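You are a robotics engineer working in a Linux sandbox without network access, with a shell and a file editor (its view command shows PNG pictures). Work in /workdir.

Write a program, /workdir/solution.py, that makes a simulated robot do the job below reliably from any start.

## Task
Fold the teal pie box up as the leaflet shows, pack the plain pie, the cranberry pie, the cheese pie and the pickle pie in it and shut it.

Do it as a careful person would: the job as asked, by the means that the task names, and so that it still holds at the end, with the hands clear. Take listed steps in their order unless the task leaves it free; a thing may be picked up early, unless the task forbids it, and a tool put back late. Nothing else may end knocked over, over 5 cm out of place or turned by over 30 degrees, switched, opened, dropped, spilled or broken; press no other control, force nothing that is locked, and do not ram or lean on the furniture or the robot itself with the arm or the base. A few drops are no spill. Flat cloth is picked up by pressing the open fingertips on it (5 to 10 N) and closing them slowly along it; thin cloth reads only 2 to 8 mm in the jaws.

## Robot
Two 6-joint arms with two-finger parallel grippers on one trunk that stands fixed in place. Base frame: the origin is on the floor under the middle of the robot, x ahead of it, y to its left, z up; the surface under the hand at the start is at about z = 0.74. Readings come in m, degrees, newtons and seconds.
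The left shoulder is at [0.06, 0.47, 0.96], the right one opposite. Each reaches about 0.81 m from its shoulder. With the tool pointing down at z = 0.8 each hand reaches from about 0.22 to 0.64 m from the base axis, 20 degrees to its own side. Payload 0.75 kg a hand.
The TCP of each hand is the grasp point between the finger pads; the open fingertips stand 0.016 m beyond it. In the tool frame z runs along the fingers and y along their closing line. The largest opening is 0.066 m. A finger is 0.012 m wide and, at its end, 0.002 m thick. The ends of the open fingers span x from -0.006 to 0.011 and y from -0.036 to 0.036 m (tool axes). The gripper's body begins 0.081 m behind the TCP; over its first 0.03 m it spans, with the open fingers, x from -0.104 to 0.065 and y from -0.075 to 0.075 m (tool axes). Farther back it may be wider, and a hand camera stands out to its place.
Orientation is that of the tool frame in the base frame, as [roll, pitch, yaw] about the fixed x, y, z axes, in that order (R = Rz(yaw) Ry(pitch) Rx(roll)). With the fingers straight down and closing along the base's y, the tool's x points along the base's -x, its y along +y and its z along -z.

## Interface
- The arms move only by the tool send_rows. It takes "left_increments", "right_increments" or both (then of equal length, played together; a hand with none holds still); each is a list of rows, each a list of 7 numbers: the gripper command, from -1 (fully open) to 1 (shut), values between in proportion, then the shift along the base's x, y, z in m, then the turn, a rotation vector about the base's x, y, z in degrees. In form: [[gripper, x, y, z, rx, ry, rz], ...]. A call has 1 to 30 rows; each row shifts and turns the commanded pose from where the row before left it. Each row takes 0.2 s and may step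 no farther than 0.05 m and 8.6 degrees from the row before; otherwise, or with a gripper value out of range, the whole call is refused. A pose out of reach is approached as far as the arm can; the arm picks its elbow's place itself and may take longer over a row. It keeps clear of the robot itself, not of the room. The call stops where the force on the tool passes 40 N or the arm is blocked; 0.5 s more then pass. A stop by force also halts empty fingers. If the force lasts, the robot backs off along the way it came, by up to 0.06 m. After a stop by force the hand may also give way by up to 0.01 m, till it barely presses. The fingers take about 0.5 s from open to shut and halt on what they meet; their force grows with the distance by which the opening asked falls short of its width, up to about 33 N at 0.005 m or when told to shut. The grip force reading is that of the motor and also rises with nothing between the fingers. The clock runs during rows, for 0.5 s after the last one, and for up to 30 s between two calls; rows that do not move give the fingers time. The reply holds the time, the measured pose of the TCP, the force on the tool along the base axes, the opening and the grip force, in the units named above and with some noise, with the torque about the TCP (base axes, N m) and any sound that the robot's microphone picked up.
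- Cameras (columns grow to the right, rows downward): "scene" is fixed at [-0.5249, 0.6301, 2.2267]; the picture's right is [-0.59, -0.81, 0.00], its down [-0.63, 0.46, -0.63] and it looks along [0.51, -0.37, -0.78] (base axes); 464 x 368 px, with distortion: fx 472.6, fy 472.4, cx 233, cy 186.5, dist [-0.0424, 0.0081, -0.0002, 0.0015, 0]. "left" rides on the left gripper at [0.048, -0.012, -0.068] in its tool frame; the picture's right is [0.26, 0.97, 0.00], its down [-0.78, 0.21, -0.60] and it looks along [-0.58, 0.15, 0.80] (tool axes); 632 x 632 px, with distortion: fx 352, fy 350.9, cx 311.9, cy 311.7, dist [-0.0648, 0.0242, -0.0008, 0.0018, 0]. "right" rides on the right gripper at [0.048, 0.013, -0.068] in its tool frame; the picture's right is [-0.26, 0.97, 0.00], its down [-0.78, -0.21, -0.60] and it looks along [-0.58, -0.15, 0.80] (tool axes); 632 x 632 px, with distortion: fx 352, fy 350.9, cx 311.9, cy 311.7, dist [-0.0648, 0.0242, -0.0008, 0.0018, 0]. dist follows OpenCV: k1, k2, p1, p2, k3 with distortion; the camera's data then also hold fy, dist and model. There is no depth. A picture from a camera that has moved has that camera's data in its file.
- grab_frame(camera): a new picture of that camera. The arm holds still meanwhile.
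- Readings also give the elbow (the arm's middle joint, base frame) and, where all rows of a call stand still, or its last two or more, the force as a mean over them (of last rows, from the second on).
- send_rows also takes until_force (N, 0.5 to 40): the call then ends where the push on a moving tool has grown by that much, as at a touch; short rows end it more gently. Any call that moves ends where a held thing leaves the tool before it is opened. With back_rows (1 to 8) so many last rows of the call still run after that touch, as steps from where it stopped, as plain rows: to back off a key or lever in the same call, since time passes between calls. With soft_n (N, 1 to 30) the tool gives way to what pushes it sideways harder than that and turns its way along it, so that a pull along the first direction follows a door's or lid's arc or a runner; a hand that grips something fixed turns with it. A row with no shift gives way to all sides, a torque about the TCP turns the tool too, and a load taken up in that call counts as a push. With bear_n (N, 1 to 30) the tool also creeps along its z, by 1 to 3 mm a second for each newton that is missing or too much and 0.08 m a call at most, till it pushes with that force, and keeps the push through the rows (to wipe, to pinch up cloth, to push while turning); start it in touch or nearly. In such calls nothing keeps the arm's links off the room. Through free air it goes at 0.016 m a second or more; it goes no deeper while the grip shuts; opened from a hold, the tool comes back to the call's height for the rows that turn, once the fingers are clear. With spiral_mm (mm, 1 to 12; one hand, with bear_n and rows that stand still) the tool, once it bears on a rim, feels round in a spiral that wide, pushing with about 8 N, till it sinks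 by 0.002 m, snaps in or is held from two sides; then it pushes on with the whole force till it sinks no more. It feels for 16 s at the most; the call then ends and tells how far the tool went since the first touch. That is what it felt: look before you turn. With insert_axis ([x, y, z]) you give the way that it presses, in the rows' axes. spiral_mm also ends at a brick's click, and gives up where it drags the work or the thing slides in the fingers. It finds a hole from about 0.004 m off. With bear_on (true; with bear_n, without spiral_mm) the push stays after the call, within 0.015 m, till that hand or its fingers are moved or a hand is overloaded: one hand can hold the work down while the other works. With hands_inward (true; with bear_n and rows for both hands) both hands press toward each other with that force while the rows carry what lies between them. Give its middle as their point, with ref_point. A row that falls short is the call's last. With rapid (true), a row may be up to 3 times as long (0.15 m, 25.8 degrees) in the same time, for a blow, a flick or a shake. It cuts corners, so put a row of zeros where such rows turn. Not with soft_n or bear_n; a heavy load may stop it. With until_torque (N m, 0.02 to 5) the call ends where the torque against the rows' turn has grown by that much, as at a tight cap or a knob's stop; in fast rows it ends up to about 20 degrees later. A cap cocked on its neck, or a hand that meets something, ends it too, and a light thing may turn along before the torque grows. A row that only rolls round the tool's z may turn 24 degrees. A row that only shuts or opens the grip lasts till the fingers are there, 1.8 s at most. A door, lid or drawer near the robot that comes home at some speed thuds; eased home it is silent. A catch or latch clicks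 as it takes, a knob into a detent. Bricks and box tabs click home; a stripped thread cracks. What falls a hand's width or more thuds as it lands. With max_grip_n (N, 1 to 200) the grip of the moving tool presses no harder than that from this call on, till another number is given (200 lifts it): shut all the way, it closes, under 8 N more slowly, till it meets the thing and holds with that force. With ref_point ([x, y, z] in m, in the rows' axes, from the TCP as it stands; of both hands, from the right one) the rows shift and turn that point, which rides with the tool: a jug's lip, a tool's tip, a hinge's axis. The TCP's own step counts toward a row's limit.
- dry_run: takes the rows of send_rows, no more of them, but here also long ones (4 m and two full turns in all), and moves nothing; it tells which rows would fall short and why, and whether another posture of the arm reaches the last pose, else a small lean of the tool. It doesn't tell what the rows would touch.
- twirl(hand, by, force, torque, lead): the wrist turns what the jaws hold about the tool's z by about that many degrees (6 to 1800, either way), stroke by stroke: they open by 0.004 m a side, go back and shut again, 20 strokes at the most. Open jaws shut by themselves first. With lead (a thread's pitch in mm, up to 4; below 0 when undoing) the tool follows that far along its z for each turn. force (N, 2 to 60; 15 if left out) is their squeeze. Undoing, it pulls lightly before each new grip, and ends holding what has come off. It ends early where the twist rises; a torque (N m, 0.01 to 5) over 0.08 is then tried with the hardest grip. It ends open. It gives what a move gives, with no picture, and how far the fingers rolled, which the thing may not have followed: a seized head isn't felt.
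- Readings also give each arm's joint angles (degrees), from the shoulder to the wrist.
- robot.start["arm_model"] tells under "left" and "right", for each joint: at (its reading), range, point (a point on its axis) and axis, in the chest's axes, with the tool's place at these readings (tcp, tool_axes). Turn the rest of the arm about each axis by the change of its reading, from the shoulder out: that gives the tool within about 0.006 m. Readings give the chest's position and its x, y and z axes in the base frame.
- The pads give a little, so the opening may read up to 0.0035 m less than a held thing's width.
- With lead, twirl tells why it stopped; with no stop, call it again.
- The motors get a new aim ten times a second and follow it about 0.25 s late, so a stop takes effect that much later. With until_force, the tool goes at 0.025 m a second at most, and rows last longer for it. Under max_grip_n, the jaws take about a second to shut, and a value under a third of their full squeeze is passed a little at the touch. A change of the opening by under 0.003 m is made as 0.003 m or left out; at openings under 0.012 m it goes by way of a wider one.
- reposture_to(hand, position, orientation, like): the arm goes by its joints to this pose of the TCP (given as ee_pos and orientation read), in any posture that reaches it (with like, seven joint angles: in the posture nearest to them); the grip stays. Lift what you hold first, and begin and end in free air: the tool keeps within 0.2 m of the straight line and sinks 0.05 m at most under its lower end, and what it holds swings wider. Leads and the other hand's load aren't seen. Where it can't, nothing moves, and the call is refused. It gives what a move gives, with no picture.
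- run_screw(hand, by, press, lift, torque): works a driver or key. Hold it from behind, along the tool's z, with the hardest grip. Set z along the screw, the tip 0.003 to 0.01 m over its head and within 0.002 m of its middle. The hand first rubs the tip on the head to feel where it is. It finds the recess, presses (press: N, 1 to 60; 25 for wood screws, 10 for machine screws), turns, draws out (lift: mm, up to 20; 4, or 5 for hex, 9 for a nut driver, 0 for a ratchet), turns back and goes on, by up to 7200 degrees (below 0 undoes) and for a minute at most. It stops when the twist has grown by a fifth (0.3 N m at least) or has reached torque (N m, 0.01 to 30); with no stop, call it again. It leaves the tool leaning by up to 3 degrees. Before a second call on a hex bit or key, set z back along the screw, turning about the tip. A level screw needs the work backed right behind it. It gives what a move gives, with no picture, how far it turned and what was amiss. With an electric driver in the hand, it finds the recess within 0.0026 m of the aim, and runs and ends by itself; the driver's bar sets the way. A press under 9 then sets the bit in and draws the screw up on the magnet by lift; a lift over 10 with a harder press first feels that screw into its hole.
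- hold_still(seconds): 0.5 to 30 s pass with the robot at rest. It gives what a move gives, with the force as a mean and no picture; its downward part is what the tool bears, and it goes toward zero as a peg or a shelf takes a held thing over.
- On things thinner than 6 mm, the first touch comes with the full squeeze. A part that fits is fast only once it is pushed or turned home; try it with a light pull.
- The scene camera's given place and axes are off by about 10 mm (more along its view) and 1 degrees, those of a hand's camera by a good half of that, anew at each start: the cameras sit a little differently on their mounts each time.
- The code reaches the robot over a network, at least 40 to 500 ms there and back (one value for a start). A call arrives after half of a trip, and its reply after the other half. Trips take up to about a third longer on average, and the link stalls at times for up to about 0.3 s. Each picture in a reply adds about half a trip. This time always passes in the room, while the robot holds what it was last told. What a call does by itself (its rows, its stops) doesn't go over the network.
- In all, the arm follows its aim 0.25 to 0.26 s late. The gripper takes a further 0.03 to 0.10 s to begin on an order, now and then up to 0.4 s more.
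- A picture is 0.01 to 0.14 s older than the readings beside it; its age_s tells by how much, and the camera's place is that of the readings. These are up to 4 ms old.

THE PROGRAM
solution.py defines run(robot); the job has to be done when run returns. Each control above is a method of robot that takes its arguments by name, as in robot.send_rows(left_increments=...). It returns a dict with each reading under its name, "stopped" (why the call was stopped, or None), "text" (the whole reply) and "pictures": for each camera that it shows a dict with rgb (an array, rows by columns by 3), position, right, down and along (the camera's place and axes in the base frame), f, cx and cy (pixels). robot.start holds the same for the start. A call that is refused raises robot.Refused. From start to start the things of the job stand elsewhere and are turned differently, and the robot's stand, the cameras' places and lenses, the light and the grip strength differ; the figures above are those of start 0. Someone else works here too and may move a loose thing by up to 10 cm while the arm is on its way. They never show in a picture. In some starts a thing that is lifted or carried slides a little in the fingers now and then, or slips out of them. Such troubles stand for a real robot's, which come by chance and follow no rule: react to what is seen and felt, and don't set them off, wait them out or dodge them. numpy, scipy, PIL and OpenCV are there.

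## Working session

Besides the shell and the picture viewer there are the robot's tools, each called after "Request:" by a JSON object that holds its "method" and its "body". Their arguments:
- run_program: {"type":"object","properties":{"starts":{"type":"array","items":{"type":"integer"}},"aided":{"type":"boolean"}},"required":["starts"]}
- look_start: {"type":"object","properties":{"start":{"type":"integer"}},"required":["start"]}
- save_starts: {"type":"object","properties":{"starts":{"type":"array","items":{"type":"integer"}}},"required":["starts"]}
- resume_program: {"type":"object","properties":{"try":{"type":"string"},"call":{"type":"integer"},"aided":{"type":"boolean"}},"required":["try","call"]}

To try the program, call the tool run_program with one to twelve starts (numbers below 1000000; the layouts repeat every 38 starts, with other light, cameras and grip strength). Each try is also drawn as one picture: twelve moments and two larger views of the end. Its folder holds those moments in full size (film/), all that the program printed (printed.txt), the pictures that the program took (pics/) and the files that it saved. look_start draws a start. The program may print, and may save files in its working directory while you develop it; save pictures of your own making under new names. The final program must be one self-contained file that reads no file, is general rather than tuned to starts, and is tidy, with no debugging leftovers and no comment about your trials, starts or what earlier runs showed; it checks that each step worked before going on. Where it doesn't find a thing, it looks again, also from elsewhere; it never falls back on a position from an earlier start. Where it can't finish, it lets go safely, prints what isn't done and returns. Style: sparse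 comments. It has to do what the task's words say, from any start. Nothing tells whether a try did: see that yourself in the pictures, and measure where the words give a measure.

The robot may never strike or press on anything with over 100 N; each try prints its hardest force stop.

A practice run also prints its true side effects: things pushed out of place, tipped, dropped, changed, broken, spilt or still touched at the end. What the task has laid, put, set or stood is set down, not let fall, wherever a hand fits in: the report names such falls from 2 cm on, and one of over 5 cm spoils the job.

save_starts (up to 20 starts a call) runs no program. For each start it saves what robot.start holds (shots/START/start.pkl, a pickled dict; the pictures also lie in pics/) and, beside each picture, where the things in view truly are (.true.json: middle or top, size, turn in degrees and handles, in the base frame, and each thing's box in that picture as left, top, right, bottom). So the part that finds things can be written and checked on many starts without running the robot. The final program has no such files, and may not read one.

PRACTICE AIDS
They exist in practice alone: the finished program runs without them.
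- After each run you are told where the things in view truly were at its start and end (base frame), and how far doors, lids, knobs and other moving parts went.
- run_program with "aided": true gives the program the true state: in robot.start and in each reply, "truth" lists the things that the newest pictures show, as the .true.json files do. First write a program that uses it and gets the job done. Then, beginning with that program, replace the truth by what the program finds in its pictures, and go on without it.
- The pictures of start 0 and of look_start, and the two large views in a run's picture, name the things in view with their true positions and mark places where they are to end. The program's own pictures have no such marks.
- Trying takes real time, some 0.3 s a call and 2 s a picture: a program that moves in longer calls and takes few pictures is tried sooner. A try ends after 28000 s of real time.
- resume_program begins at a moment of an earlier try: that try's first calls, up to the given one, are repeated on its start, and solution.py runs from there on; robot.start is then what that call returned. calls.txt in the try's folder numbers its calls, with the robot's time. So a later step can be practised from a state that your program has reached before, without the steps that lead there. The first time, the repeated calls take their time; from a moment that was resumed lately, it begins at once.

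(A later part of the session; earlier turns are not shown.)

Request:
{"method": "run_program", "body": {"starts": [230,233,238,239,241,242,244,245,247,251,257,260], "aided": true}}

```text
start 230: the program ran to its end; ended at 1677 s after 557 calls; force stops 0; side effects: none; picture: runs/095_start230/film.png
truly, at the start (base frame, m): teal pie box middle [0.469, 0.039, 0.741], turned 8.0 degrees; plain pie middle [0.446, -0.243, 0.76], turned 157.0 degrees; teal pie box inside top [0.469, 0.041, 0.743], turned 8.0 degrees; cranberry pie middle [0.365, -0.209, 0.76], turned -163.0 degrees; cheese pie middle [0.411, -0.324, 0.76], turned -123.0 degrees; pickle pie middle [0.33, -0.29, 0.76], turned -83.0 degrees; pie tray middle [0.388, -0.266, 0.744], turned 157.0 degrees; teal pie box left side middle [0.361, 0.023, 0.741], turned to 0.0 degrees (shut 90.0, open 0.0); teal pie box left back ear middle [0.345, 0.136, 0.741], turned to 0.0 degrees (shut 90.0, open 0.0); teal pie box left front ear middle [0.378, -0.092, 0.741], turned to -0.0 degrees (shut 90.0, open 0.0); teal pie box inner wall middle [0.493, -0.124, 0.741], turned to 0.0 degrees (shut 90.0, open 0.0); teal pie box wall top middle [0.49, -0.099, 0.741], turned to 0.0 degrees (shut 90.0, open 0.0); teal pie box back wall middle [0.452, 0.152, 0.741], turned to -0.0 degrees (shut 90.0, open 0.0); teal pie box front wall middle [0.486, -0.074, 0.741], turned to -0.0 degrees (shut 90.0, open 0.0); teal pie box left lid wing middle [0.338, 0.249, 0.741], turned to 0.0 degrees (shut 90.0, open 0.0); teal pie box right front ear middle [0.594, -0.06, 0.741], turned to -0.0 degrees (shut 90.0, open 0.0)
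truly, at the end (base frame, m): teal pie box inside top [0.35, -0.005, 0.743], turned 1.0 degrees; pie tray middle [0.388, -0.266, 0.744], turned 157.0 degrees
truly, parts that move: teal pie box left side turns from 90 (shut) to 0 (open) degrees: 0 at the start, 0 to 151.1 on the way, 89.4 at the end; teal pie box left back ear turns from 90 (shut) to 0 (open) degrees: 0 at the start, -47.1 to 138.3 on the way, 89.5 at the end; teal pie box left front ear turns from 90 (shut) to 0 (open) degrees: -0 at the start, -47.1 to 142.3 on the way, 89.6 at the end; teal pie box inner wall turns from 90 (shut) to 0 (open) degrees: 0 at the start, 0 to 109.7 on the way, 99.4 at the end; teal pie box wall top turns from 90 (shut) to 0 (open) degrees: 0 at the start, 0 to 98.4 on the way, 79.6 at the end; teal pie box back wall turns from 90 (shut) to 0 (open) degrees: -0 at the start, -1 to 90.6 on the way, 88.8 at the end; teal pie box front wall turns from 90 (shut) to 0 (open) degrees: -0 at the start, -5.1 to 91 on the way, 89.5 at the end; teal pie box left lid wing turns from 90 (shut) to 0 (open) degrees: 0 at the start, 0 to 166.9 on the way, 98.5 at the end

start 233: the program ran to its end; ended at 1751 s after 598 calls; force stops 1, the hardest at 40 N; side effects: none; picture: runs/095_start233/film.png
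truly, at the start (base frame, m): teal pie box middle [0.388, 0.124, 0.741], turned -15.0 degrees; plain pie middle [0.447, -0.349, 0.76], turned 65.0 degrees; teal pie box inside top [0.388, 0.126, 0.743], turned -15.0 degrees; cranberry pie middle [0.484, -0.27, 0.76], turned 105.0 degrees; cheese pie middle [0.367, -0.312, 0.76], turned 145.0 degrees; pickle pie middle [0.405, -0.232, 0.76], turned -175.0 degrees; teal pie box left front ear middle [0.253, 0.039, 0.741], turned to -0.0 degrees (shut 90.0, open 0.0); teal pie box front wall middle [0.359, 0.014, 0.741], turned to -0.0 degrees (shut 90.0, open 0.0); teal pie box wall top middle [0.353, -0.011, 0.741], turned to 0.0 degrees (shut 90.0, open 0.0); teal pie box inner wall middle [0.346, -0.036, 0.741], turned to 0.0 degrees (shut 90.0, open 0.0); pie tray middle [0.426, -0.291, 0.744], turned 65.0 degrees; teal pie box left side middle [0.282, 0.152, 0.741], turned to 0.0 degrees (shut 90.0, open 0.0); teal pie box right front ear middle [0.464, -0.016, 0.741], turned to -0.0 degrees (shut 90.0, open 0.0); teal pie box right side middle [0.494, 0.097, 0.741], turned to 0.0 degrees (shut 90.0, open 0.0); teal pie box left back ear middle [0.311, 0.262, 0.741], turned to 0.0 degrees (shut 90.0, open 0.0); teal pie box back wall middle [0.417, 0.235, 0.741], turned to -0.0 degrees (shut 90.0, open 0.0)
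truly, at the end (base frame, m): pie tray middle [0.426, -0.291, 0.744], turned 65.0 degrees
truly, parts that move: teal pie box left front ear turns from 90 (shut) to 0 (open) degrees: -0 at the start, -45.9 to 140.4 on the way, 89.6 at the end; teal pie box front wall turns from 90 (shut) to 0 (open) degrees: -0 at the start, -0 to 92.7 on the way, 89.5 at the end; teal pie box wall top turns from 90 (shut) to 0 (open) degrees: 0 at the start, 0 to 97.8 on the way, 79.5 at the end; teal pie box inner wall turns from 90 (shut) to 0 (open) degrees: 0 at the start, 0 to 109.1 on the way, 99.4 at the end; teal pie box left side turns from 90 (shut) to 0 (open) degrees: 0 at the start, 0 to 150.8 on the way, 89.4 at the end; teal pie box right front ear turns from 90 (shut) to 0 (open) degrees: -0 at the start, -13.5 to 137.1 on the way, 89.6 at the end; teal pie box right side turns from 90 (shut) to 0 (open) degrees: 0 at the start, 0 to 146.6 on the way, 89.4 at the end; teal pie box left back ear turns from 90 (shut) to 0 (open) degrees: 0 at the start, -45.9 to 137.9 on the way, 89.5 at the end

start 238: the program ran to its end; ended at 2248 s after 690 calls; force stops 1, the hardest at 40 N; side effects: none; picture: runs/095_start238/film.png
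truly, at the start (base frame, m): teal pie box middle [0.394, 0.15, 0.741], turned 37.0 degrees; plain pie middle [0.311, -0.317, 0.76], turned -13.0 degrees; teal pie box inside top [0.393, 0.151, 0.743], turned 37.0 degrees; cranberry pie middle [0.397, -0.337, 0.76], turned 27.0 degrees; cheese pie middle [0.331, -0.232, 0.76], turned 67.0 degrees; pickle pie middle [0.417, -0.251, 0.76], turned 107.0 degrees; pie tray middle [0.364, -0.284, 0.744], turned -13.0 degrees; teal pie box left front ear middle [0.377, -0.009, 0.741], turned to -0.0 degrees (shut 90.0, open 0.0); teal pie box left side middle [0.306, 0.084, 0.741], turned to 0.0 degrees (shut 90.0, open 0.0); teal pie box front wall middle [0.462, 0.058, 0.741], turned to -0.0 degrees (shut 90.0, open 0.0); teal pie box wall top middle [0.478, 0.037, 0.741], turned to -0.0 degrees (shut 90.0, open 0.0); teal pie box inner wall middle [0.493, 0.017, 0.741], turned to 0.0 degrees (shut 90.0, open 0.0); teal pie box left back ear middle [0.238, 0.175, 0.741], turned to 0.0 degrees (shut 90.0, open 0.0); teal pie box back wall middle [0.325, 0.241, 0.741], turned to -0.0 degrees (shut 90.0, open 0.0); teal pie box right front ear middle [0.551, 0.121, 0.741], turned to -0.0 degrees (shut 90.0, open 0.0); teal pie box right side middle [0.481, 0.215, 0.741], turned to 0.0 degrees (shut 90.0, open 0.0)
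truly, at the end (base frame, m): teal pie box inside top [0.347, -0.004, 0.743], turned 0.0 degrees; pie tray middle [0.364, -0.284, 0.744], turned -13.0 degrees
truly, parts that move: teal pie box left front ear turns from 90 (shut) to 0 (open) degrees: -0 at the start, -41 to 136.4 on the way, 89.6 at the end; teal pie box left side turns from 90 (shut) to 0 (open) degrees: 0 at the start, 0 to 149.6 on the way, 89.4 at the end; teal pie box front wall turns from 90 (shut) to 0 (open) degrees: -0 at the start, -1.1 to 90.9 on the way, 89.5 at the end; teal pie box wall top turns from 90 (shut) to 0 (open) degrees: -0 at the start, -0 to 98.4 on the way, 79.5 at the end; teal pie box inner wall turns from 90 (shut) to 0 (open) degrees: 0 at the start, 0 to 110 on the way, 99.4 at the end; teal pie box left back ear turns from 90 (shut) to 0 (open) degrees: 0 at the start, -41 to 133.8 on the way, 89.6 at the end; teal pie box back wall turns from 90 (shut) to 0 (open) degrees: -0 at the start, -0.1 to 90.6 on the way, 89.9 at the end; teal pie box right front ear turns from 90 (shut) to 0 (open) degrees: -0 at the start, -51.9 to 134.9 on the way, 89.6 at the end

start 239: the program ran to its end; ended at 1849 s after 601 calls; force stops 1, the hardest at 40 N; side effects: none; picture: runs/095_start239/film.png
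truly, at the start (base frame, m): teal pie box middle [0.319, 0.141, 0.741], turned 11.0 degrees; plain pie middle [0.401, -0.197, 0.76], turned 144.0 degrees; teal pie box inside top [0.319, 0.142, 0.743], turned 11.0 degrees; cranberry pie middle [0.329, -0.145, 0.76], turned -176.0 degrees; cheese pie middle [0.35, -0.268, 0.76], turned -136.0 degrees; pickle pie middle [0.278, -0.217, 0.76], turned -96.0 degrees; teal pie box front wall middle [0.341, 0.028, 0.741], turned to -0.0 degrees (shut 90.0, open 0.0); pie tray middle [0.339, -0.207, 0.744], turned 144.0 degrees; teal pie box wall top middle [0.346, 0.003, 0.741], turned to 0.0 degrees (shut 90.0, open 0.0); teal pie box inner wall middle [0.351, -0.022, 0.741], turned to 0.0 degrees (shut 90.0, open 0.0); teal pie box right front ear middle [0.448, 0.047, 0.741], turned to -0.0 degrees (shut 90.0, open 0.0); teal pie box right side middle [0.426, 0.161, 0.741], turned to 0.0 degrees (shut 90.0, open 0.0); teal pie box left front ear middle [0.234, 0.005, 0.741], turned to -0.0 degrees (shut 90.0, open 0.0); teal pie box left side middle [0.212, 0.12, 0.741], turned to 0.0 degrees (shut 90.0, open 0.0); teal pie box back wall middle [0.298, 0.253, 0.741], turned to -0.0 degrees (shut 90.0, open 0.0); teal pie box right back ear middle [0.405, 0.273, 0.741], turned to 0.0 degrees (shut 90.0, open 0.0)
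truly, at the end (base frame, m): teal pie box middle [0.325, 0.027, 0.741], turned 0.0 degrees; teal pie box inside top [0.325, 0.029, 0.743], turned 0.0 degrees
truly, parts that move: teal pie box front wall turns from 90 (shut) to 0 (open) degrees: -0 at the start, -0 to 92.1 on the way, 89.5 at the end; teal pie box wall top turns from 90 (shut) to 0 (open) degrees: 0 at the start, 0 to 98.8 on the way, 79.8 at the end; teal pie box inner wall turns from 90 (shut) to 0 (open) degrees: 0 at the start, 0 to 107.4 on the way, 99.2 at the end; teal pie box right front ear turns from 90 (shut) to 0 (open) degrees: -0 at the start, -49.8 to 133.7 on the way, 89.6 at the end; teal pie box right side turns from 90 (shut) to 0 (open) degrees: 0 at the start, 0 to 151.9 on the way, 89.4 at the end; teal pie box left front ear turns from 90 (shut) to 0 (open) degrees: -0 at the start, -29.7 to 141.5 on the way, 89.6 at the end; teal pie box left side turns from 90 (shut) to 0 (open) degrees: 0 at the start, 0 to 147 on the way, 89.4 at the end; teal pie box back wall turns from 90 (shut) to 0 (open) degrees: -0 at the start, -0.2 to 90.6 on the way, 89.7 at the end

start 241: the program ran to its end; ended at 1713 s after 555 calls; force stops 0; side effects: none; picture: runs/095_start241/film.png
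truly, at the start (base frame, m): teal pie box middle [0.326, 0.171, 0.741], turned -14.0 degrees; plain pie middle [0.502, -0.214, 0.76], turned 119.0 degrees; teal pie box inside top [0.327, 0.173, 0.743], turned -14.0 degrees; cranberry pie middle [0.46, -0.137, 0.76], turned 159.0 degrees; cheese pie middle [0.425, -0.256, 0.76], turned -161.0 degrees; pickle pie middle [0.382, -0.179, 0.76], turned -121.0 degrees; teal pie box front wall middle [0.298, 0.06, 0.741], turned to -0.0 degrees (shut 90.0, open 0.0); teal pie box wall top middle [0.291, 0.035, 0.741], turned to -0.0 degrees (shut 90.0, open 0.0); teal pie box right front ear middle [0.403, 0.031, 0.741], turned to -0.0 degrees (shut 90.0, open 0.0); teal pie box inner wall middle [0.285, 0.011, 0.741], turned to 0.0 degrees (shut 90.0, open 0.0); teal pie box right side middle [0.432, 0.144, 0.741], turned to 0.0 degrees (shut 90.0, open 0.0); pie tray middle [0.442, -0.197, 0.744], turned 119.0 degrees; teal pie box left front ear middle [0.192, 0.085, 0.741], turned to -0.0 degrees (shut 90.0, open 0.0); teal pie box left side middle [0.22, 0.198, 0.741], turned to 0.0 degrees (shut 90.0, open 0.0); teal pie box back wall middle [0.354, 0.282, 0.741], turned to -0.0 degrees (shut 90.0, open 0.0); teal pie box right back ear middle [0.46, 0.254, 0.741], turned to 0.0 degrees (shut 90.0, open 0.0)
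truly, at the end (base frame, m): 
truly, parts that move: teal pie box front wall turns from 90 (shut) to 0 (open) degrees: -0 at the start, -1.8 to 91.1 on the way, 89.5 at the end; teal pie box wall top turns from 90 (shut) to 0 (open) degrees: -0 at the start, -0 to 98.6 on the way, 79.6 at the end; teal pie box right front ear turns from 90 (shut) to 0 (open) degrees: -0 at the start, -73 to 134.4 on the way, 89.6 at the end; teal pie box inner wall turns from 90 (shut) to 0 (open) degrees: 0 at the start, 0 to 109.3 on the way, 99.4 at the end; teal pie box right side turns from 90 (shut) to 0 (open) degrees: 0 at the start, 0 to 158.9 on the way, 89.4 at the end; teal pie box left front ear turns from 90 (shut) to 0 (open) degrees: -0 at the start, -43.8 to 141.3 on the way, 89.6 at the end; teal pie box left side turns from 90 (shut) to 0 (open) degrees: 0 at the start, 0 to 150.3 on the way, 89.4 at the end; teal pie box back wall turns from 90 (shut) to 0 (open) degrees: -0 at the start, -0.1 to 90.6 on the way, 89.7 at the end

start 242: the program ran to its end; ended at 1941 s after 694 calls; force stops 2, the hardest at 43 N; side effects: none; picture: runs/095_start242/film.png
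truly, at the start (base frame, m): teal pie box middle [0.433, 0.189, 0.741], turned 14.0 degrees; plain pie middle [0.459, -0.246, 0.76], turned 91.0 degrees; teal pie box inside top [0.432, 0.191, 0.743], turned 14.0 degrees; cranberry pie middle [0.458, -0.158, 0.76], turned 131.0 degrees; cheese pie middle [0.371, -0.248, 0.76], turned 171.0 degrees; pickle pie middle [0.37, -0.16, 0.76], turned -149.0 degrees; pie tray middle [0.415, -0.203, 0.744], turned 91.0 degrees; teal pie box left front ear middle [0.354, 0.05, 0.741], turned to -0.0 degrees (shut 90.0, open 0.0); teal pie box left side middle [0.326, 0.164, 0.741], turned to 0.0 degrees (shut 90.0, open 0.0); teal pie box inner wall middle [0.471, 0.028, 0.741], turned to 0.0 degrees (shut 90.0, open 0.0); teal pie box front wall middle [0.459, 0.078, 0.741], turned to -0.0 degrees (shut 90.0, open 0.0); teal pie box wall top middle [0.465, 0.053, 0.741], turned to -0.0 degrees (shut 90.0, open 0.0); teal pie box left back ear middle [0.3, 0.274, 0.741], turned to 0.0 degrees (shut 90.0, open 0.0); teal pie box back wall middle [0.406, 0.3, 0.741], turned to -0.0 degrees (shut 90.0, open 0.0); teal pie box right front ear middle [0.566, 0.101, 0.741], turned to -0.0 degrees (shut 90.0, open 0.0); teal pie box right side middle [0.539, 0.215, 0.741], turned to 0.0 degrees (shut 90.0, open 0.0)
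truly, at the end (base frame, m): 
truly, parts that move: teal pie box left front ear turns from 90 (shut) to 0 (open) degrees: -0 at the start, -25.2 to 143.1 on the way, 89.6 at the end; teal pie box left side turns from 90 (shut) to 0 (open) degrees: 0 at the start, -0.1 to 151 on the way, 89.4 at the end; teal pie box inner wall turns from 90 (shut) to 0 (open) degrees: 0 at the start, 0 to 109.1 on the way, 99.3 at the end; teal pie box front wall turns from 90 (shut) to 0 (open) degrees: -0 at the start, -4 to 90.8 on the way, 89.5 at the end; teal pie box wall top turns from 90 (shut) to 0 (open) degrees: -0 at the start, -0 to 98.5 on the way, 79.7 at the end; teal pie box left back ear turns from 90 (shut) to 0 (open) degrees: 0 at the start, -46.7 to 137.3 on the way, 89.5 at the end; teal pie box back wall turns from 90 (shut) to 0 (open) degrees: -0 at the start, -0.8 to 90.6 on the way, 89.4 at the end; teal pie box right front ear turns from 90 (shut) to 0 (open) degrees: -0 at the start, -73.1 to 133.5 on the way, 89.6 at the end

start 244: the program ran to its end; ended at 2039 s after 723 calls; force stops 2, the hardest at 49 N; side effects: none; picture: runs/095_start244/film.png
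truly, at the start (base frame, m): teal pie box middle [0.362, 0.138, 0.741], turned -20.0 degrees; plain pie middle [0.232, -0.24, 0.76], turned -8.0 degrees; teal pie box inside top [0.363, 0.139, 0.743], turned -20.0 degrees; cranberry pie middle [0.319, -0.252, 0.76], turned 32.0 degrees; cheese pie middle [0.244, -0.153, 0.76], turned 72.0 degrees; pickle pie middle [0.331, -0.165, 0.76], turned 112.0 degrees; teal pie box front wall middle [0.323, 0.031, 0.741], turned to -0.0 degrees (shut 90.0, open 0.0); teal pie box wall top middle [0.314, 0.006, 0.741], turned to -0.0 degrees (shut 90.0, open 0.0); teal pie box inner wall middle [0.305, -0.018, 0.741], turned to 0.0 degrees (shut 90.0, open 0.0); teal pie box left front ear middle [0.219, 0.066, 0.741], turned to -0.0 degrees (shut 90.0, open 0.0); pie tray middle [0.281, -0.202, 0.744], turned -8.0 degrees; teal pie box left side middle [0.26, 0.176, 0.741], turned to 0.0 degrees (shut 90.0, open 0.0); teal pie box right front ear middle [0.424, -0.01, 0.741], turned to -0.0 degrees (shut 90.0, open 0.0); teal pie box right side middle [0.465, 0.1, 0.741], turned to 0.0 degrees (shut 90.0, open 0.0); teal pie box back wall middle [0.402, 0.245, 0.741], turned to -0.0 degrees (shut 90.0, open 0.0); teal pie box left back ear middle [0.299, 0.282, 0.741], turned to 0.0 degrees (shut 90.0, open 0.0)
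truly, at the end (base frame, m): 
truly, parts that move: teal pie box front wall turns from 90 (shut) to 0 (open) degrees: -0 at the start, -5 to 90.8 on the way, 89.5 at the end; teal pie box wall top turns from 90 (shut) to 0 (open) degrees: -0 at the start, -0 to 98.5 on the way, 79.6 at the end; teal pie box inner wall turns from 90 (shut) to 0 (open) degrees: 0 at the start, 0 to 109.5 on the way, 99.4 at the end; teal pie box left front ear turns from 90 (shut) to 0 (open) degrees: -0 at the start, -36.8 to 137.2 on the way, 89.6 at the end; teal pie box left side turns from 90 (shut) to 0 (open) degrees: 0 at the start, 0 to 156.8 on the way, 89.4 at the end; teal pie box right front ear turns from 90 (shut) to 0 (open) degrees: -0 at the start, -60.7 to 131.6 on the way, 89.6 at the end; teal pie box right side turns from 90 (shut) to 0 (open) degrees: 0 at the start, 0 to 155.6 on the way, 89.4 at the end; teal pie box back wall turns from 90 (shut) to 0 (open) degrees: -0 at the start, -1.3 to 90.6 on the way, 90 at the end

start 245: the program ran to its end; ended at 2106 s after 626 calls; force stops 1, the hardest at 40 N; side effects: none; picture: runs/095_start245/film.png
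truly, at the start (base frame, m): teal pie box middle [0.479, 0.143, 0.741], turned 9.0 degrees; plain pie middle [0.433, -0.188, 0.76], turned 137.0 degrees; teal pie box inside top [0.478, 0.144, 0.743], turned 9.0 degrees; cranberry pie middle [0.369, -0.127, 0.76], turned 177.0 degrees; cheese pie middle [0.372, -0.252, 0.76], turned -143.0 degrees; pickle pie middle [0.308, -0.191, 0.76], turned -103.0 degrees; teal pie box left side middle [0.371, 0.126, 0.741], turned to 0.0 degrees (shut 90.0, open 0.0); pie tray middle [0.37, -0.19, 0.744], turned 137.0 degrees; teal pie box left back ear middle [0.353, 0.238, 0.741], turned to 0.0 degrees (shut 90.0, open 0.0); teal pie box left front ear middle [0.389, 0.011, 0.741], turned to -0.0 degrees (shut 90.0, open 0.0); teal pie box back wall middle [0.461, 0.256, 0.741], turned to -0.0 degrees (shut 90.0, open 0.0); teal pie box front wall middle [0.496, 0.03, 0.741], turned to -0.0 degrees (shut 90.0, open 0.0); teal pie box wall top middle [0.5, 0.004, 0.741], turned to 0.0 degrees (shut 90.0, open 0.0); teal pie box inner wall middle [0.504, -0.021, 0.741], turned to 0.0 degrees (shut 90.0, open 0.0); teal pie box left lid wing middle [0.345, 0.351, 0.741], turned to 0.0 degrees (shut 90.0, open 0.0); teal pie box right side middle [0.586, 0.16, 0.741], turned to 0.0 degrees (shut 90.0, open 0.0)
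truly, at the end (base frame, m): 
truly, parts that move: teal pie box left side turns from 90 (shut) to 0 (open) degrees: 0 at the start, 0 to 153.4 on the way, 89.4 at the end; teal pie box left back ear turns from 90 (shut) to 0 (open) degrees: 0 at the start, -55 to 138.6 on the way, 89.6 at the end; teal pie box left front ear turns from 90 (shut) to 0 (open) degrees: -0 at the start, -55 to 140.2 on the way, 89.6 at the end; teal pie box back wall turns from 90 (shut) to 0 (open) degrees: -0 at the start, -0.2 to 90.6 on the way, 90 at the end; teal pie box front wall turns from 90 (shut) to 0 (open) degrees: -0 at the start, -0.5 to 90.8 on the way, 89.5 at the end; teal pie box wall top turns from 90 (shut) to 0 (open) degrees: 0 at the start, 0 to 98.6 on the way, 79.5 at the end; teal pie box inner wall turns from 90 (shut) to 0 (open) degrees: 0 at the start, 0 to 109.8 on the way, 99.4 at the end; teal pie box left lid wing turns from 90 (shut) to 0 (open) degrees: 0 at the start, 0 to 165.9 on the way, 99.1 at the end

start 247: the program ran to its end; ended at 1614 s after 562 calls; force stops 0; side effects: none; picture: runs/095_start247/film.png
truly, at the start (base frame, m): teal pie box middle [0.414, 0.127, 0.741], turned 4.0 degrees; plain pie middle [0.296, -0.282, 0.76], turned -18.0 degrees; teal pie box inside top [0.414, 0.129, 0.743], turned 4.0 degrees; cranberry pie middle [0.379, -0.309, 0.76], turned 22.0 degrees; cheese pie middle [0.323, -0.199, 0.76], turned 62.0 degrees; pickle pie middle [0.406, -0.226, 0.76], turned 102.0 degrees; teal pie box left side middle [0.305, 0.119, 0.741], turned to 0.0 degrees (shut 90.0, open 0.0); teal pie box left front ear middle [0.314, 0.003, 0.741], turned to -0.0 degrees (shut 90.0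, open 0.0); teal pie box front wall middle [0.423, 0.013, 0.741], turned to -0.0 degrees (shut 90.0, open 0.0); teal pie box wall top middle [0.425, -0.012, 0.741], turned to -0.0 degrees (shut 90.0, open 0.0); teal pie box inner wall middle [0.427, -0.038, 0.741], turned to 0.0 degrees (shut 90.0, open 0.0); pie tray middle [0.351, -0.254, 0.744], turned -18.0 degrees; teal pie box left back ear middle [0.297, 0.232, 0.741], turned to 0.0 degrees (shut 90.0, open 0.0); teal pie box back wall middle [0.405, 0.241, 0.741], turned to -0.0 degrees (shut 90.0, open 0.0); teal pie box right side middle [0.523, 0.136, 0.741], turned to 0.0 degrees (shut 90.0, open 0.0); teal pie box right front ear middle [0.532, 0.019, 0.741], turned to -0.0 degrees (shut 90.0, open 0.0)
truly, at the end (base frame, m): pie tray middle [0.351, -0.254, 0.744], turned -18.0 degrees
truly, parts that move: teal pie box left side turns from 90 (shut) to 0 (open) degrees: 0 at the start, 0 to 150.5 on the way, 89.4 at the end; teal pie box left front ear turns from 90 (shut) to 0 (open) degrees: -0 at the start, -44.6 to 137.8 on the way, 89.6 at the end; teal pie box front wall turns from 90 (shut) to 0 (open) degrees: -0 at the start, -0.3 to 93.2 on the way, 89.5 at the end; teal pie box wall top turns from 90 (shut) to 0 (open) degrees: -0 at the start, -0 to 98.4 on the way, 79.5 at the end; teal pie box inner wall turns from 90 (shut) to 0 (open) degrees: 0 at the start, 0 to 109.3 on the way, 99.5 at the end; teal pie box left back ear turns from 90 (shut) to 0 (open) degrees: 0 at the start, -44.6 to 136.1 on the way, 89.6 at the end; teal pie box back wall turns from 90 (shut) to 0 (open) degrees: -0 at the start, -0.1 to 90.6 on the way, 90 at the end; teal pie box right side turns from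 90 (shut) to 0 (open) degrees: 0 at the start, 0 to 147.9 on the way, 89.4 at the end

start 251: the program ran to its end; ended at 1716 s after 549 calls; force stops 0; side effects: none; picture: runs/095_start251/film.png
truly, at the start (base frame, m): teal pie box middle [0.359, 0.158, 0.741], turned 16.0 degrees; plain pie middle [0.494, -0.215, 0.76], turned 125.0 degrees; teal pie box inside top [0.359, 0.159, 0.743], turned 16.0 degrees; cranberry pie middle [0.443, -0.143, 0.76], turned 165.0 degrees; cheese pie middle [0.422, -0.266, 0.76], turned -155.0 degrees; pickle pie middle [0.371, -0.194, 0.76], turned -115.0 degrees; teal pie box front wall middle [0.391, 0.048, 0.741], turned to -0.0 degrees (shut 90.0, open 0.0); teal pie box wall top middle [0.398, 0.023, 0.741], turned to 0.0 degrees (shut 90.0, open 0.0); teal pie box left side middle [0.254, 0.128, 0.741], turned to 0.0 degrees (shut 90.0, open 0.0); teal pie box left front ear middle [0.286, 0.015, 0.741], turned to -0.0 degrees (shut 90.0, open 0.0); teal pie box inner wall middle [0.405, -0.001, 0.741], turned to 0.0 degrees (shut 90.0, open 0.0); teal pie box right side middle [0.464, 0.188, 0.741], turned to 0.0 degrees (shut 90.0, open 0.0); teal pie box right front ear middle [0.496, 0.076, 0.741], turned to -0.0 degrees (shut 90.0, open 0.0); teal pie box back wall middle [0.327, 0.268, 0.741], turned to -0.0 degrees (shut 90.0, open 0.0); teal pie box left back ear middle [0.223, 0.237, 0.741], turned to 0.0 degrees (shut 90.0, open 0.0); pie tray middle [0.433, -0.205, 0.744], turned 125.0 degrees
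truly, at the end (base frame, m): teal pie box inside top [0.331, 0.007, 0.743], turned 0.0 degrees
truly, parts that move: teal pie box front wall turns from 90 (shut) to 0 (open) degrees: -0 at the start, -0.3 to 91.1 on the way, 89.5 at the end; teal pie box wall top turns from 90 (shut) to 0 (open) degrees: 0 at the start, 0 to 98.5 on the way, 79.6 at the end; teal pie box left side turns from 90 (shut) to 0 (open) degrees: 0 at the start, 0 to 148.5 on the way, 89.4 at the end; teal pie box left front ear turns from 90 (shut) to 0 (open) degrees: -0 at the start, -36.6 to 141.3 on the way, 89.6 at the end; teal pie box inner wall turns from 90 (shut) to 0 (open) degrees: 0 at the start, 0 to 109 on the way, 99.4 at the end; teal pie box right side turns from 90 (shut) to 0 (open) degrees: 0 at the start, 0 to 153.9 on the way, 89.4 at the end; teal pie box right front ear turns from 90 (shut) to 0 (open) degrees: -0 at the start, -56.2 to 137 on the way, 89.7 at the end; teal pie box back wall turns from 90 (shut) to 0 (open) degrees: -0 at the start, -0.1 to 90.6 on the way, 89.8 at the end

start 257: the program ran to its end; ended at 1698 s after 589 calls; force stops 0; side effects: none; picture: runs/095_start257/film.png
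truly, at the start (base frame, m): teal pie box middle [0.406, 0.131, 0.741], turned 27.0 degrees; plain pie middle [0.462, -0.343, 0.76], turned 76.0 degrees; teal pie box inside top [0.405, 0.132, 0.743], turned 27.0 degrees; cranberry pie middle [0.484, -0.258, 0.76], turned 116.0 degrees; cheese pie middle [0.377, -0.321, 0.76], turned 156.0 degrees; pickle pie middle [0.398, -0.236, 0.76], turned -164.0 degrees; pie tray middle [0.43, -0.289, 0.744], turned 76.0 degrees; teal pie box left side middle [0.309, 0.08, 0.741], turned to 0.0 degrees (shut 90.0, open 0.0); teal pie box left back ear middle [0.257, 0.181, 0.741], turned to 0.0 degrees (shut 90.0, open 0.0); teal pie box left front ear middle [0.363, -0.023, 0.741], turned to -0.0 degrees (shut 90.0, open 0.0); teal pie box back wall middle [0.354, 0.232, 0.741], turned to -0.0 degrees (shut 90.0, open 0.0); teal pie box front wall middle [0.459, 0.029, 0.741], turned to -0.0 degrees (shut 90.0, open 0.0); teal pie box wall top middle [0.471, 0.006, 0.741], turned to -0.0 degrees (shut 90.0, open 0.0); teal pie box inner wall middle [0.483, -0.016, 0.741], turned to 0.0 degrees (shut 90.0, open 0.0); teal pie box left lid wing middle [0.214, 0.286, 0.741], turned to 0.0 degrees (shut 90.0, open 0.0); teal pie box right side middle [0.503, 0.181, 0.741], turned to 0.0 degrees (shut 90.0, open 0.0)
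truly, at the end (base frame, m): pie tray middle [0.43, -0.289, 0.744], turned 76.0 degrees
truly, parts that move: teal pie box left side turns from 90 (shut) to 0 (open) degrees: 0 at the start, 0 to 160 on the way, 89.4 at the end; teal pie box left back ear turns from 90 (shut) to 0 (open) degrees: 0 at the start, -76.4 to 133.7 on the way, 89.6 at the end; teal pie box left front ear turns from 90 (shut) to 0 (open) degrees: -0 at the start, -43.7 to 135.3 on the way, 89.6 at the end; teal pie box back wall turns from 90 (shut) to 0 (open) degrees: -0 at the start, -0 to 90.6 on the way, 89.9 at the end; teal pie box front wall turns from 90 (shut) to 0 (open) degrees: -0 at the start, -3.6 to 90.9 on the way, 89.5 at the end; teal pie box wall top turns from 90 (shut) to 0 (open) degrees: -0 at the start, -0 to 98 on the way, 79.4 at the end; teal pie box inner wall turns from 90 (shut) to 0 (open) degrees: 0 at the start, 0 to 110.5 on the way, 99.5 at the end; teal pie box left lid wing turns from 90 (shut) to 0 (open) degrees: 0 at the start, -0.4 to 163.6 on the way, 98 at the end

start 260: the program ran to its end; ended at 2055 s after 624 calls; force stops 0; side effects: none; picture: runs/095_start260/film.png
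truly, at the start (base frame, m): teal pie box middle [0.29, 0.067, 0.741], turned 1.0 degrees; plain pie middle [0.412, -0.222, 0.76], turned -106.0 degrees; teal pie box inside top [0.289, 0.069, 0.743], turned 1.0 degrees; cranberry pie middle [0.387, -0.307, 0.76], turned -66.0 degrees; cheese pie middle [0.496, -0.247, 0.76], turned -26.0 degrees; pickle pie middle [0.472, -0.331, 0.76], turned 14.0 degrees; pie tray middle [0.442, -0.277, 0.744], turned -106.0 degrees; teal pie box right side middle [0.399, 0.069, 0.741], turned to 0.0 degrees (shut 90.0, open 0.0); teal pie box right front ear middle [0.401, -0.047, 0.741], turned to -0.0 degrees (shut 90.0, open 0.0); teal pie box front wall middle [0.292, -0.047, 0.741], turned to -0.0 degrees (shut 90.0, open 0.0); teal pie box wall top middle [0.293, -0.073, 0.741], turned to 0.0 degrees (shut 90.0, open 0.0); teal pie box inner wall middle [0.293, -0.099, 0.741], turned to 0.0 degrees (shut 90.0, open 0.0); teal pie box right back ear middle [0.396, 0.183, 0.741], turned to 0.0 degrees (shut 90.0, open 0.0); teal pie box back wall middle [0.287, 0.181, 0.741], turned to -0.0 degrees (shut 90.0, open 0.0); teal pie box left side middle [0.18, 0.064, 0.741], turned to -0.0 degrees (shut 90.0, open 0.0); teal pie box left front ear middle [0.183, -0.052, 0.741], turned to -0.0 degrees (shut 90.0, open 0.0)
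truly, at the end (base frame, m): teal pie box inside top [0.343, -0.006, 0.743], turned 0.0 degrees; pie tray middle [0.442, -0.277, 0.744], turned -106.0 degrees
truly, parts that move: teal pie box right side turns from 90 (shut) to 0 (open) degrees: 0 at the start, 0 to 155.7 on the way, 89.4 at the end; teal pie box right front ear turns from 90 (shut) to 0 (open) degrees: -0 at the start, -62.5 to 135 on the way, 89.6 at the end; teal pie box front wall turns from 90 (shut) to 0 (open) degrees: -0 at the start, -1.8 to 90.7 on the way, 89.5 at the end; teal pie box wall top turns from 90 (shut) to 0 (open) degrees: 0 at the start, 0 to 98.4 on the way, 79.4 at the end; teal pie box inner wall turns from 90 (shut) to 0 (open) degrees: 0 at the start, 0 to 109.2 on the way, 99.5 at the end; teal pie box right back ear turns from 90 (shut) to 0 (open) degrees: 0 at the start, -62.5 to 134.5 on the way, 90 at the end; teal pie box back wall turns from 90 (shut) to 0 (open) degrees: -0 at the start, -0.1 to 90.6 on the way, 89.9 at the end; teal pie box left side turns from 90 (shut) to 0 (open) degrees: -0 at the start, -0 to 159.9 on the way, 89.4 at the end
```

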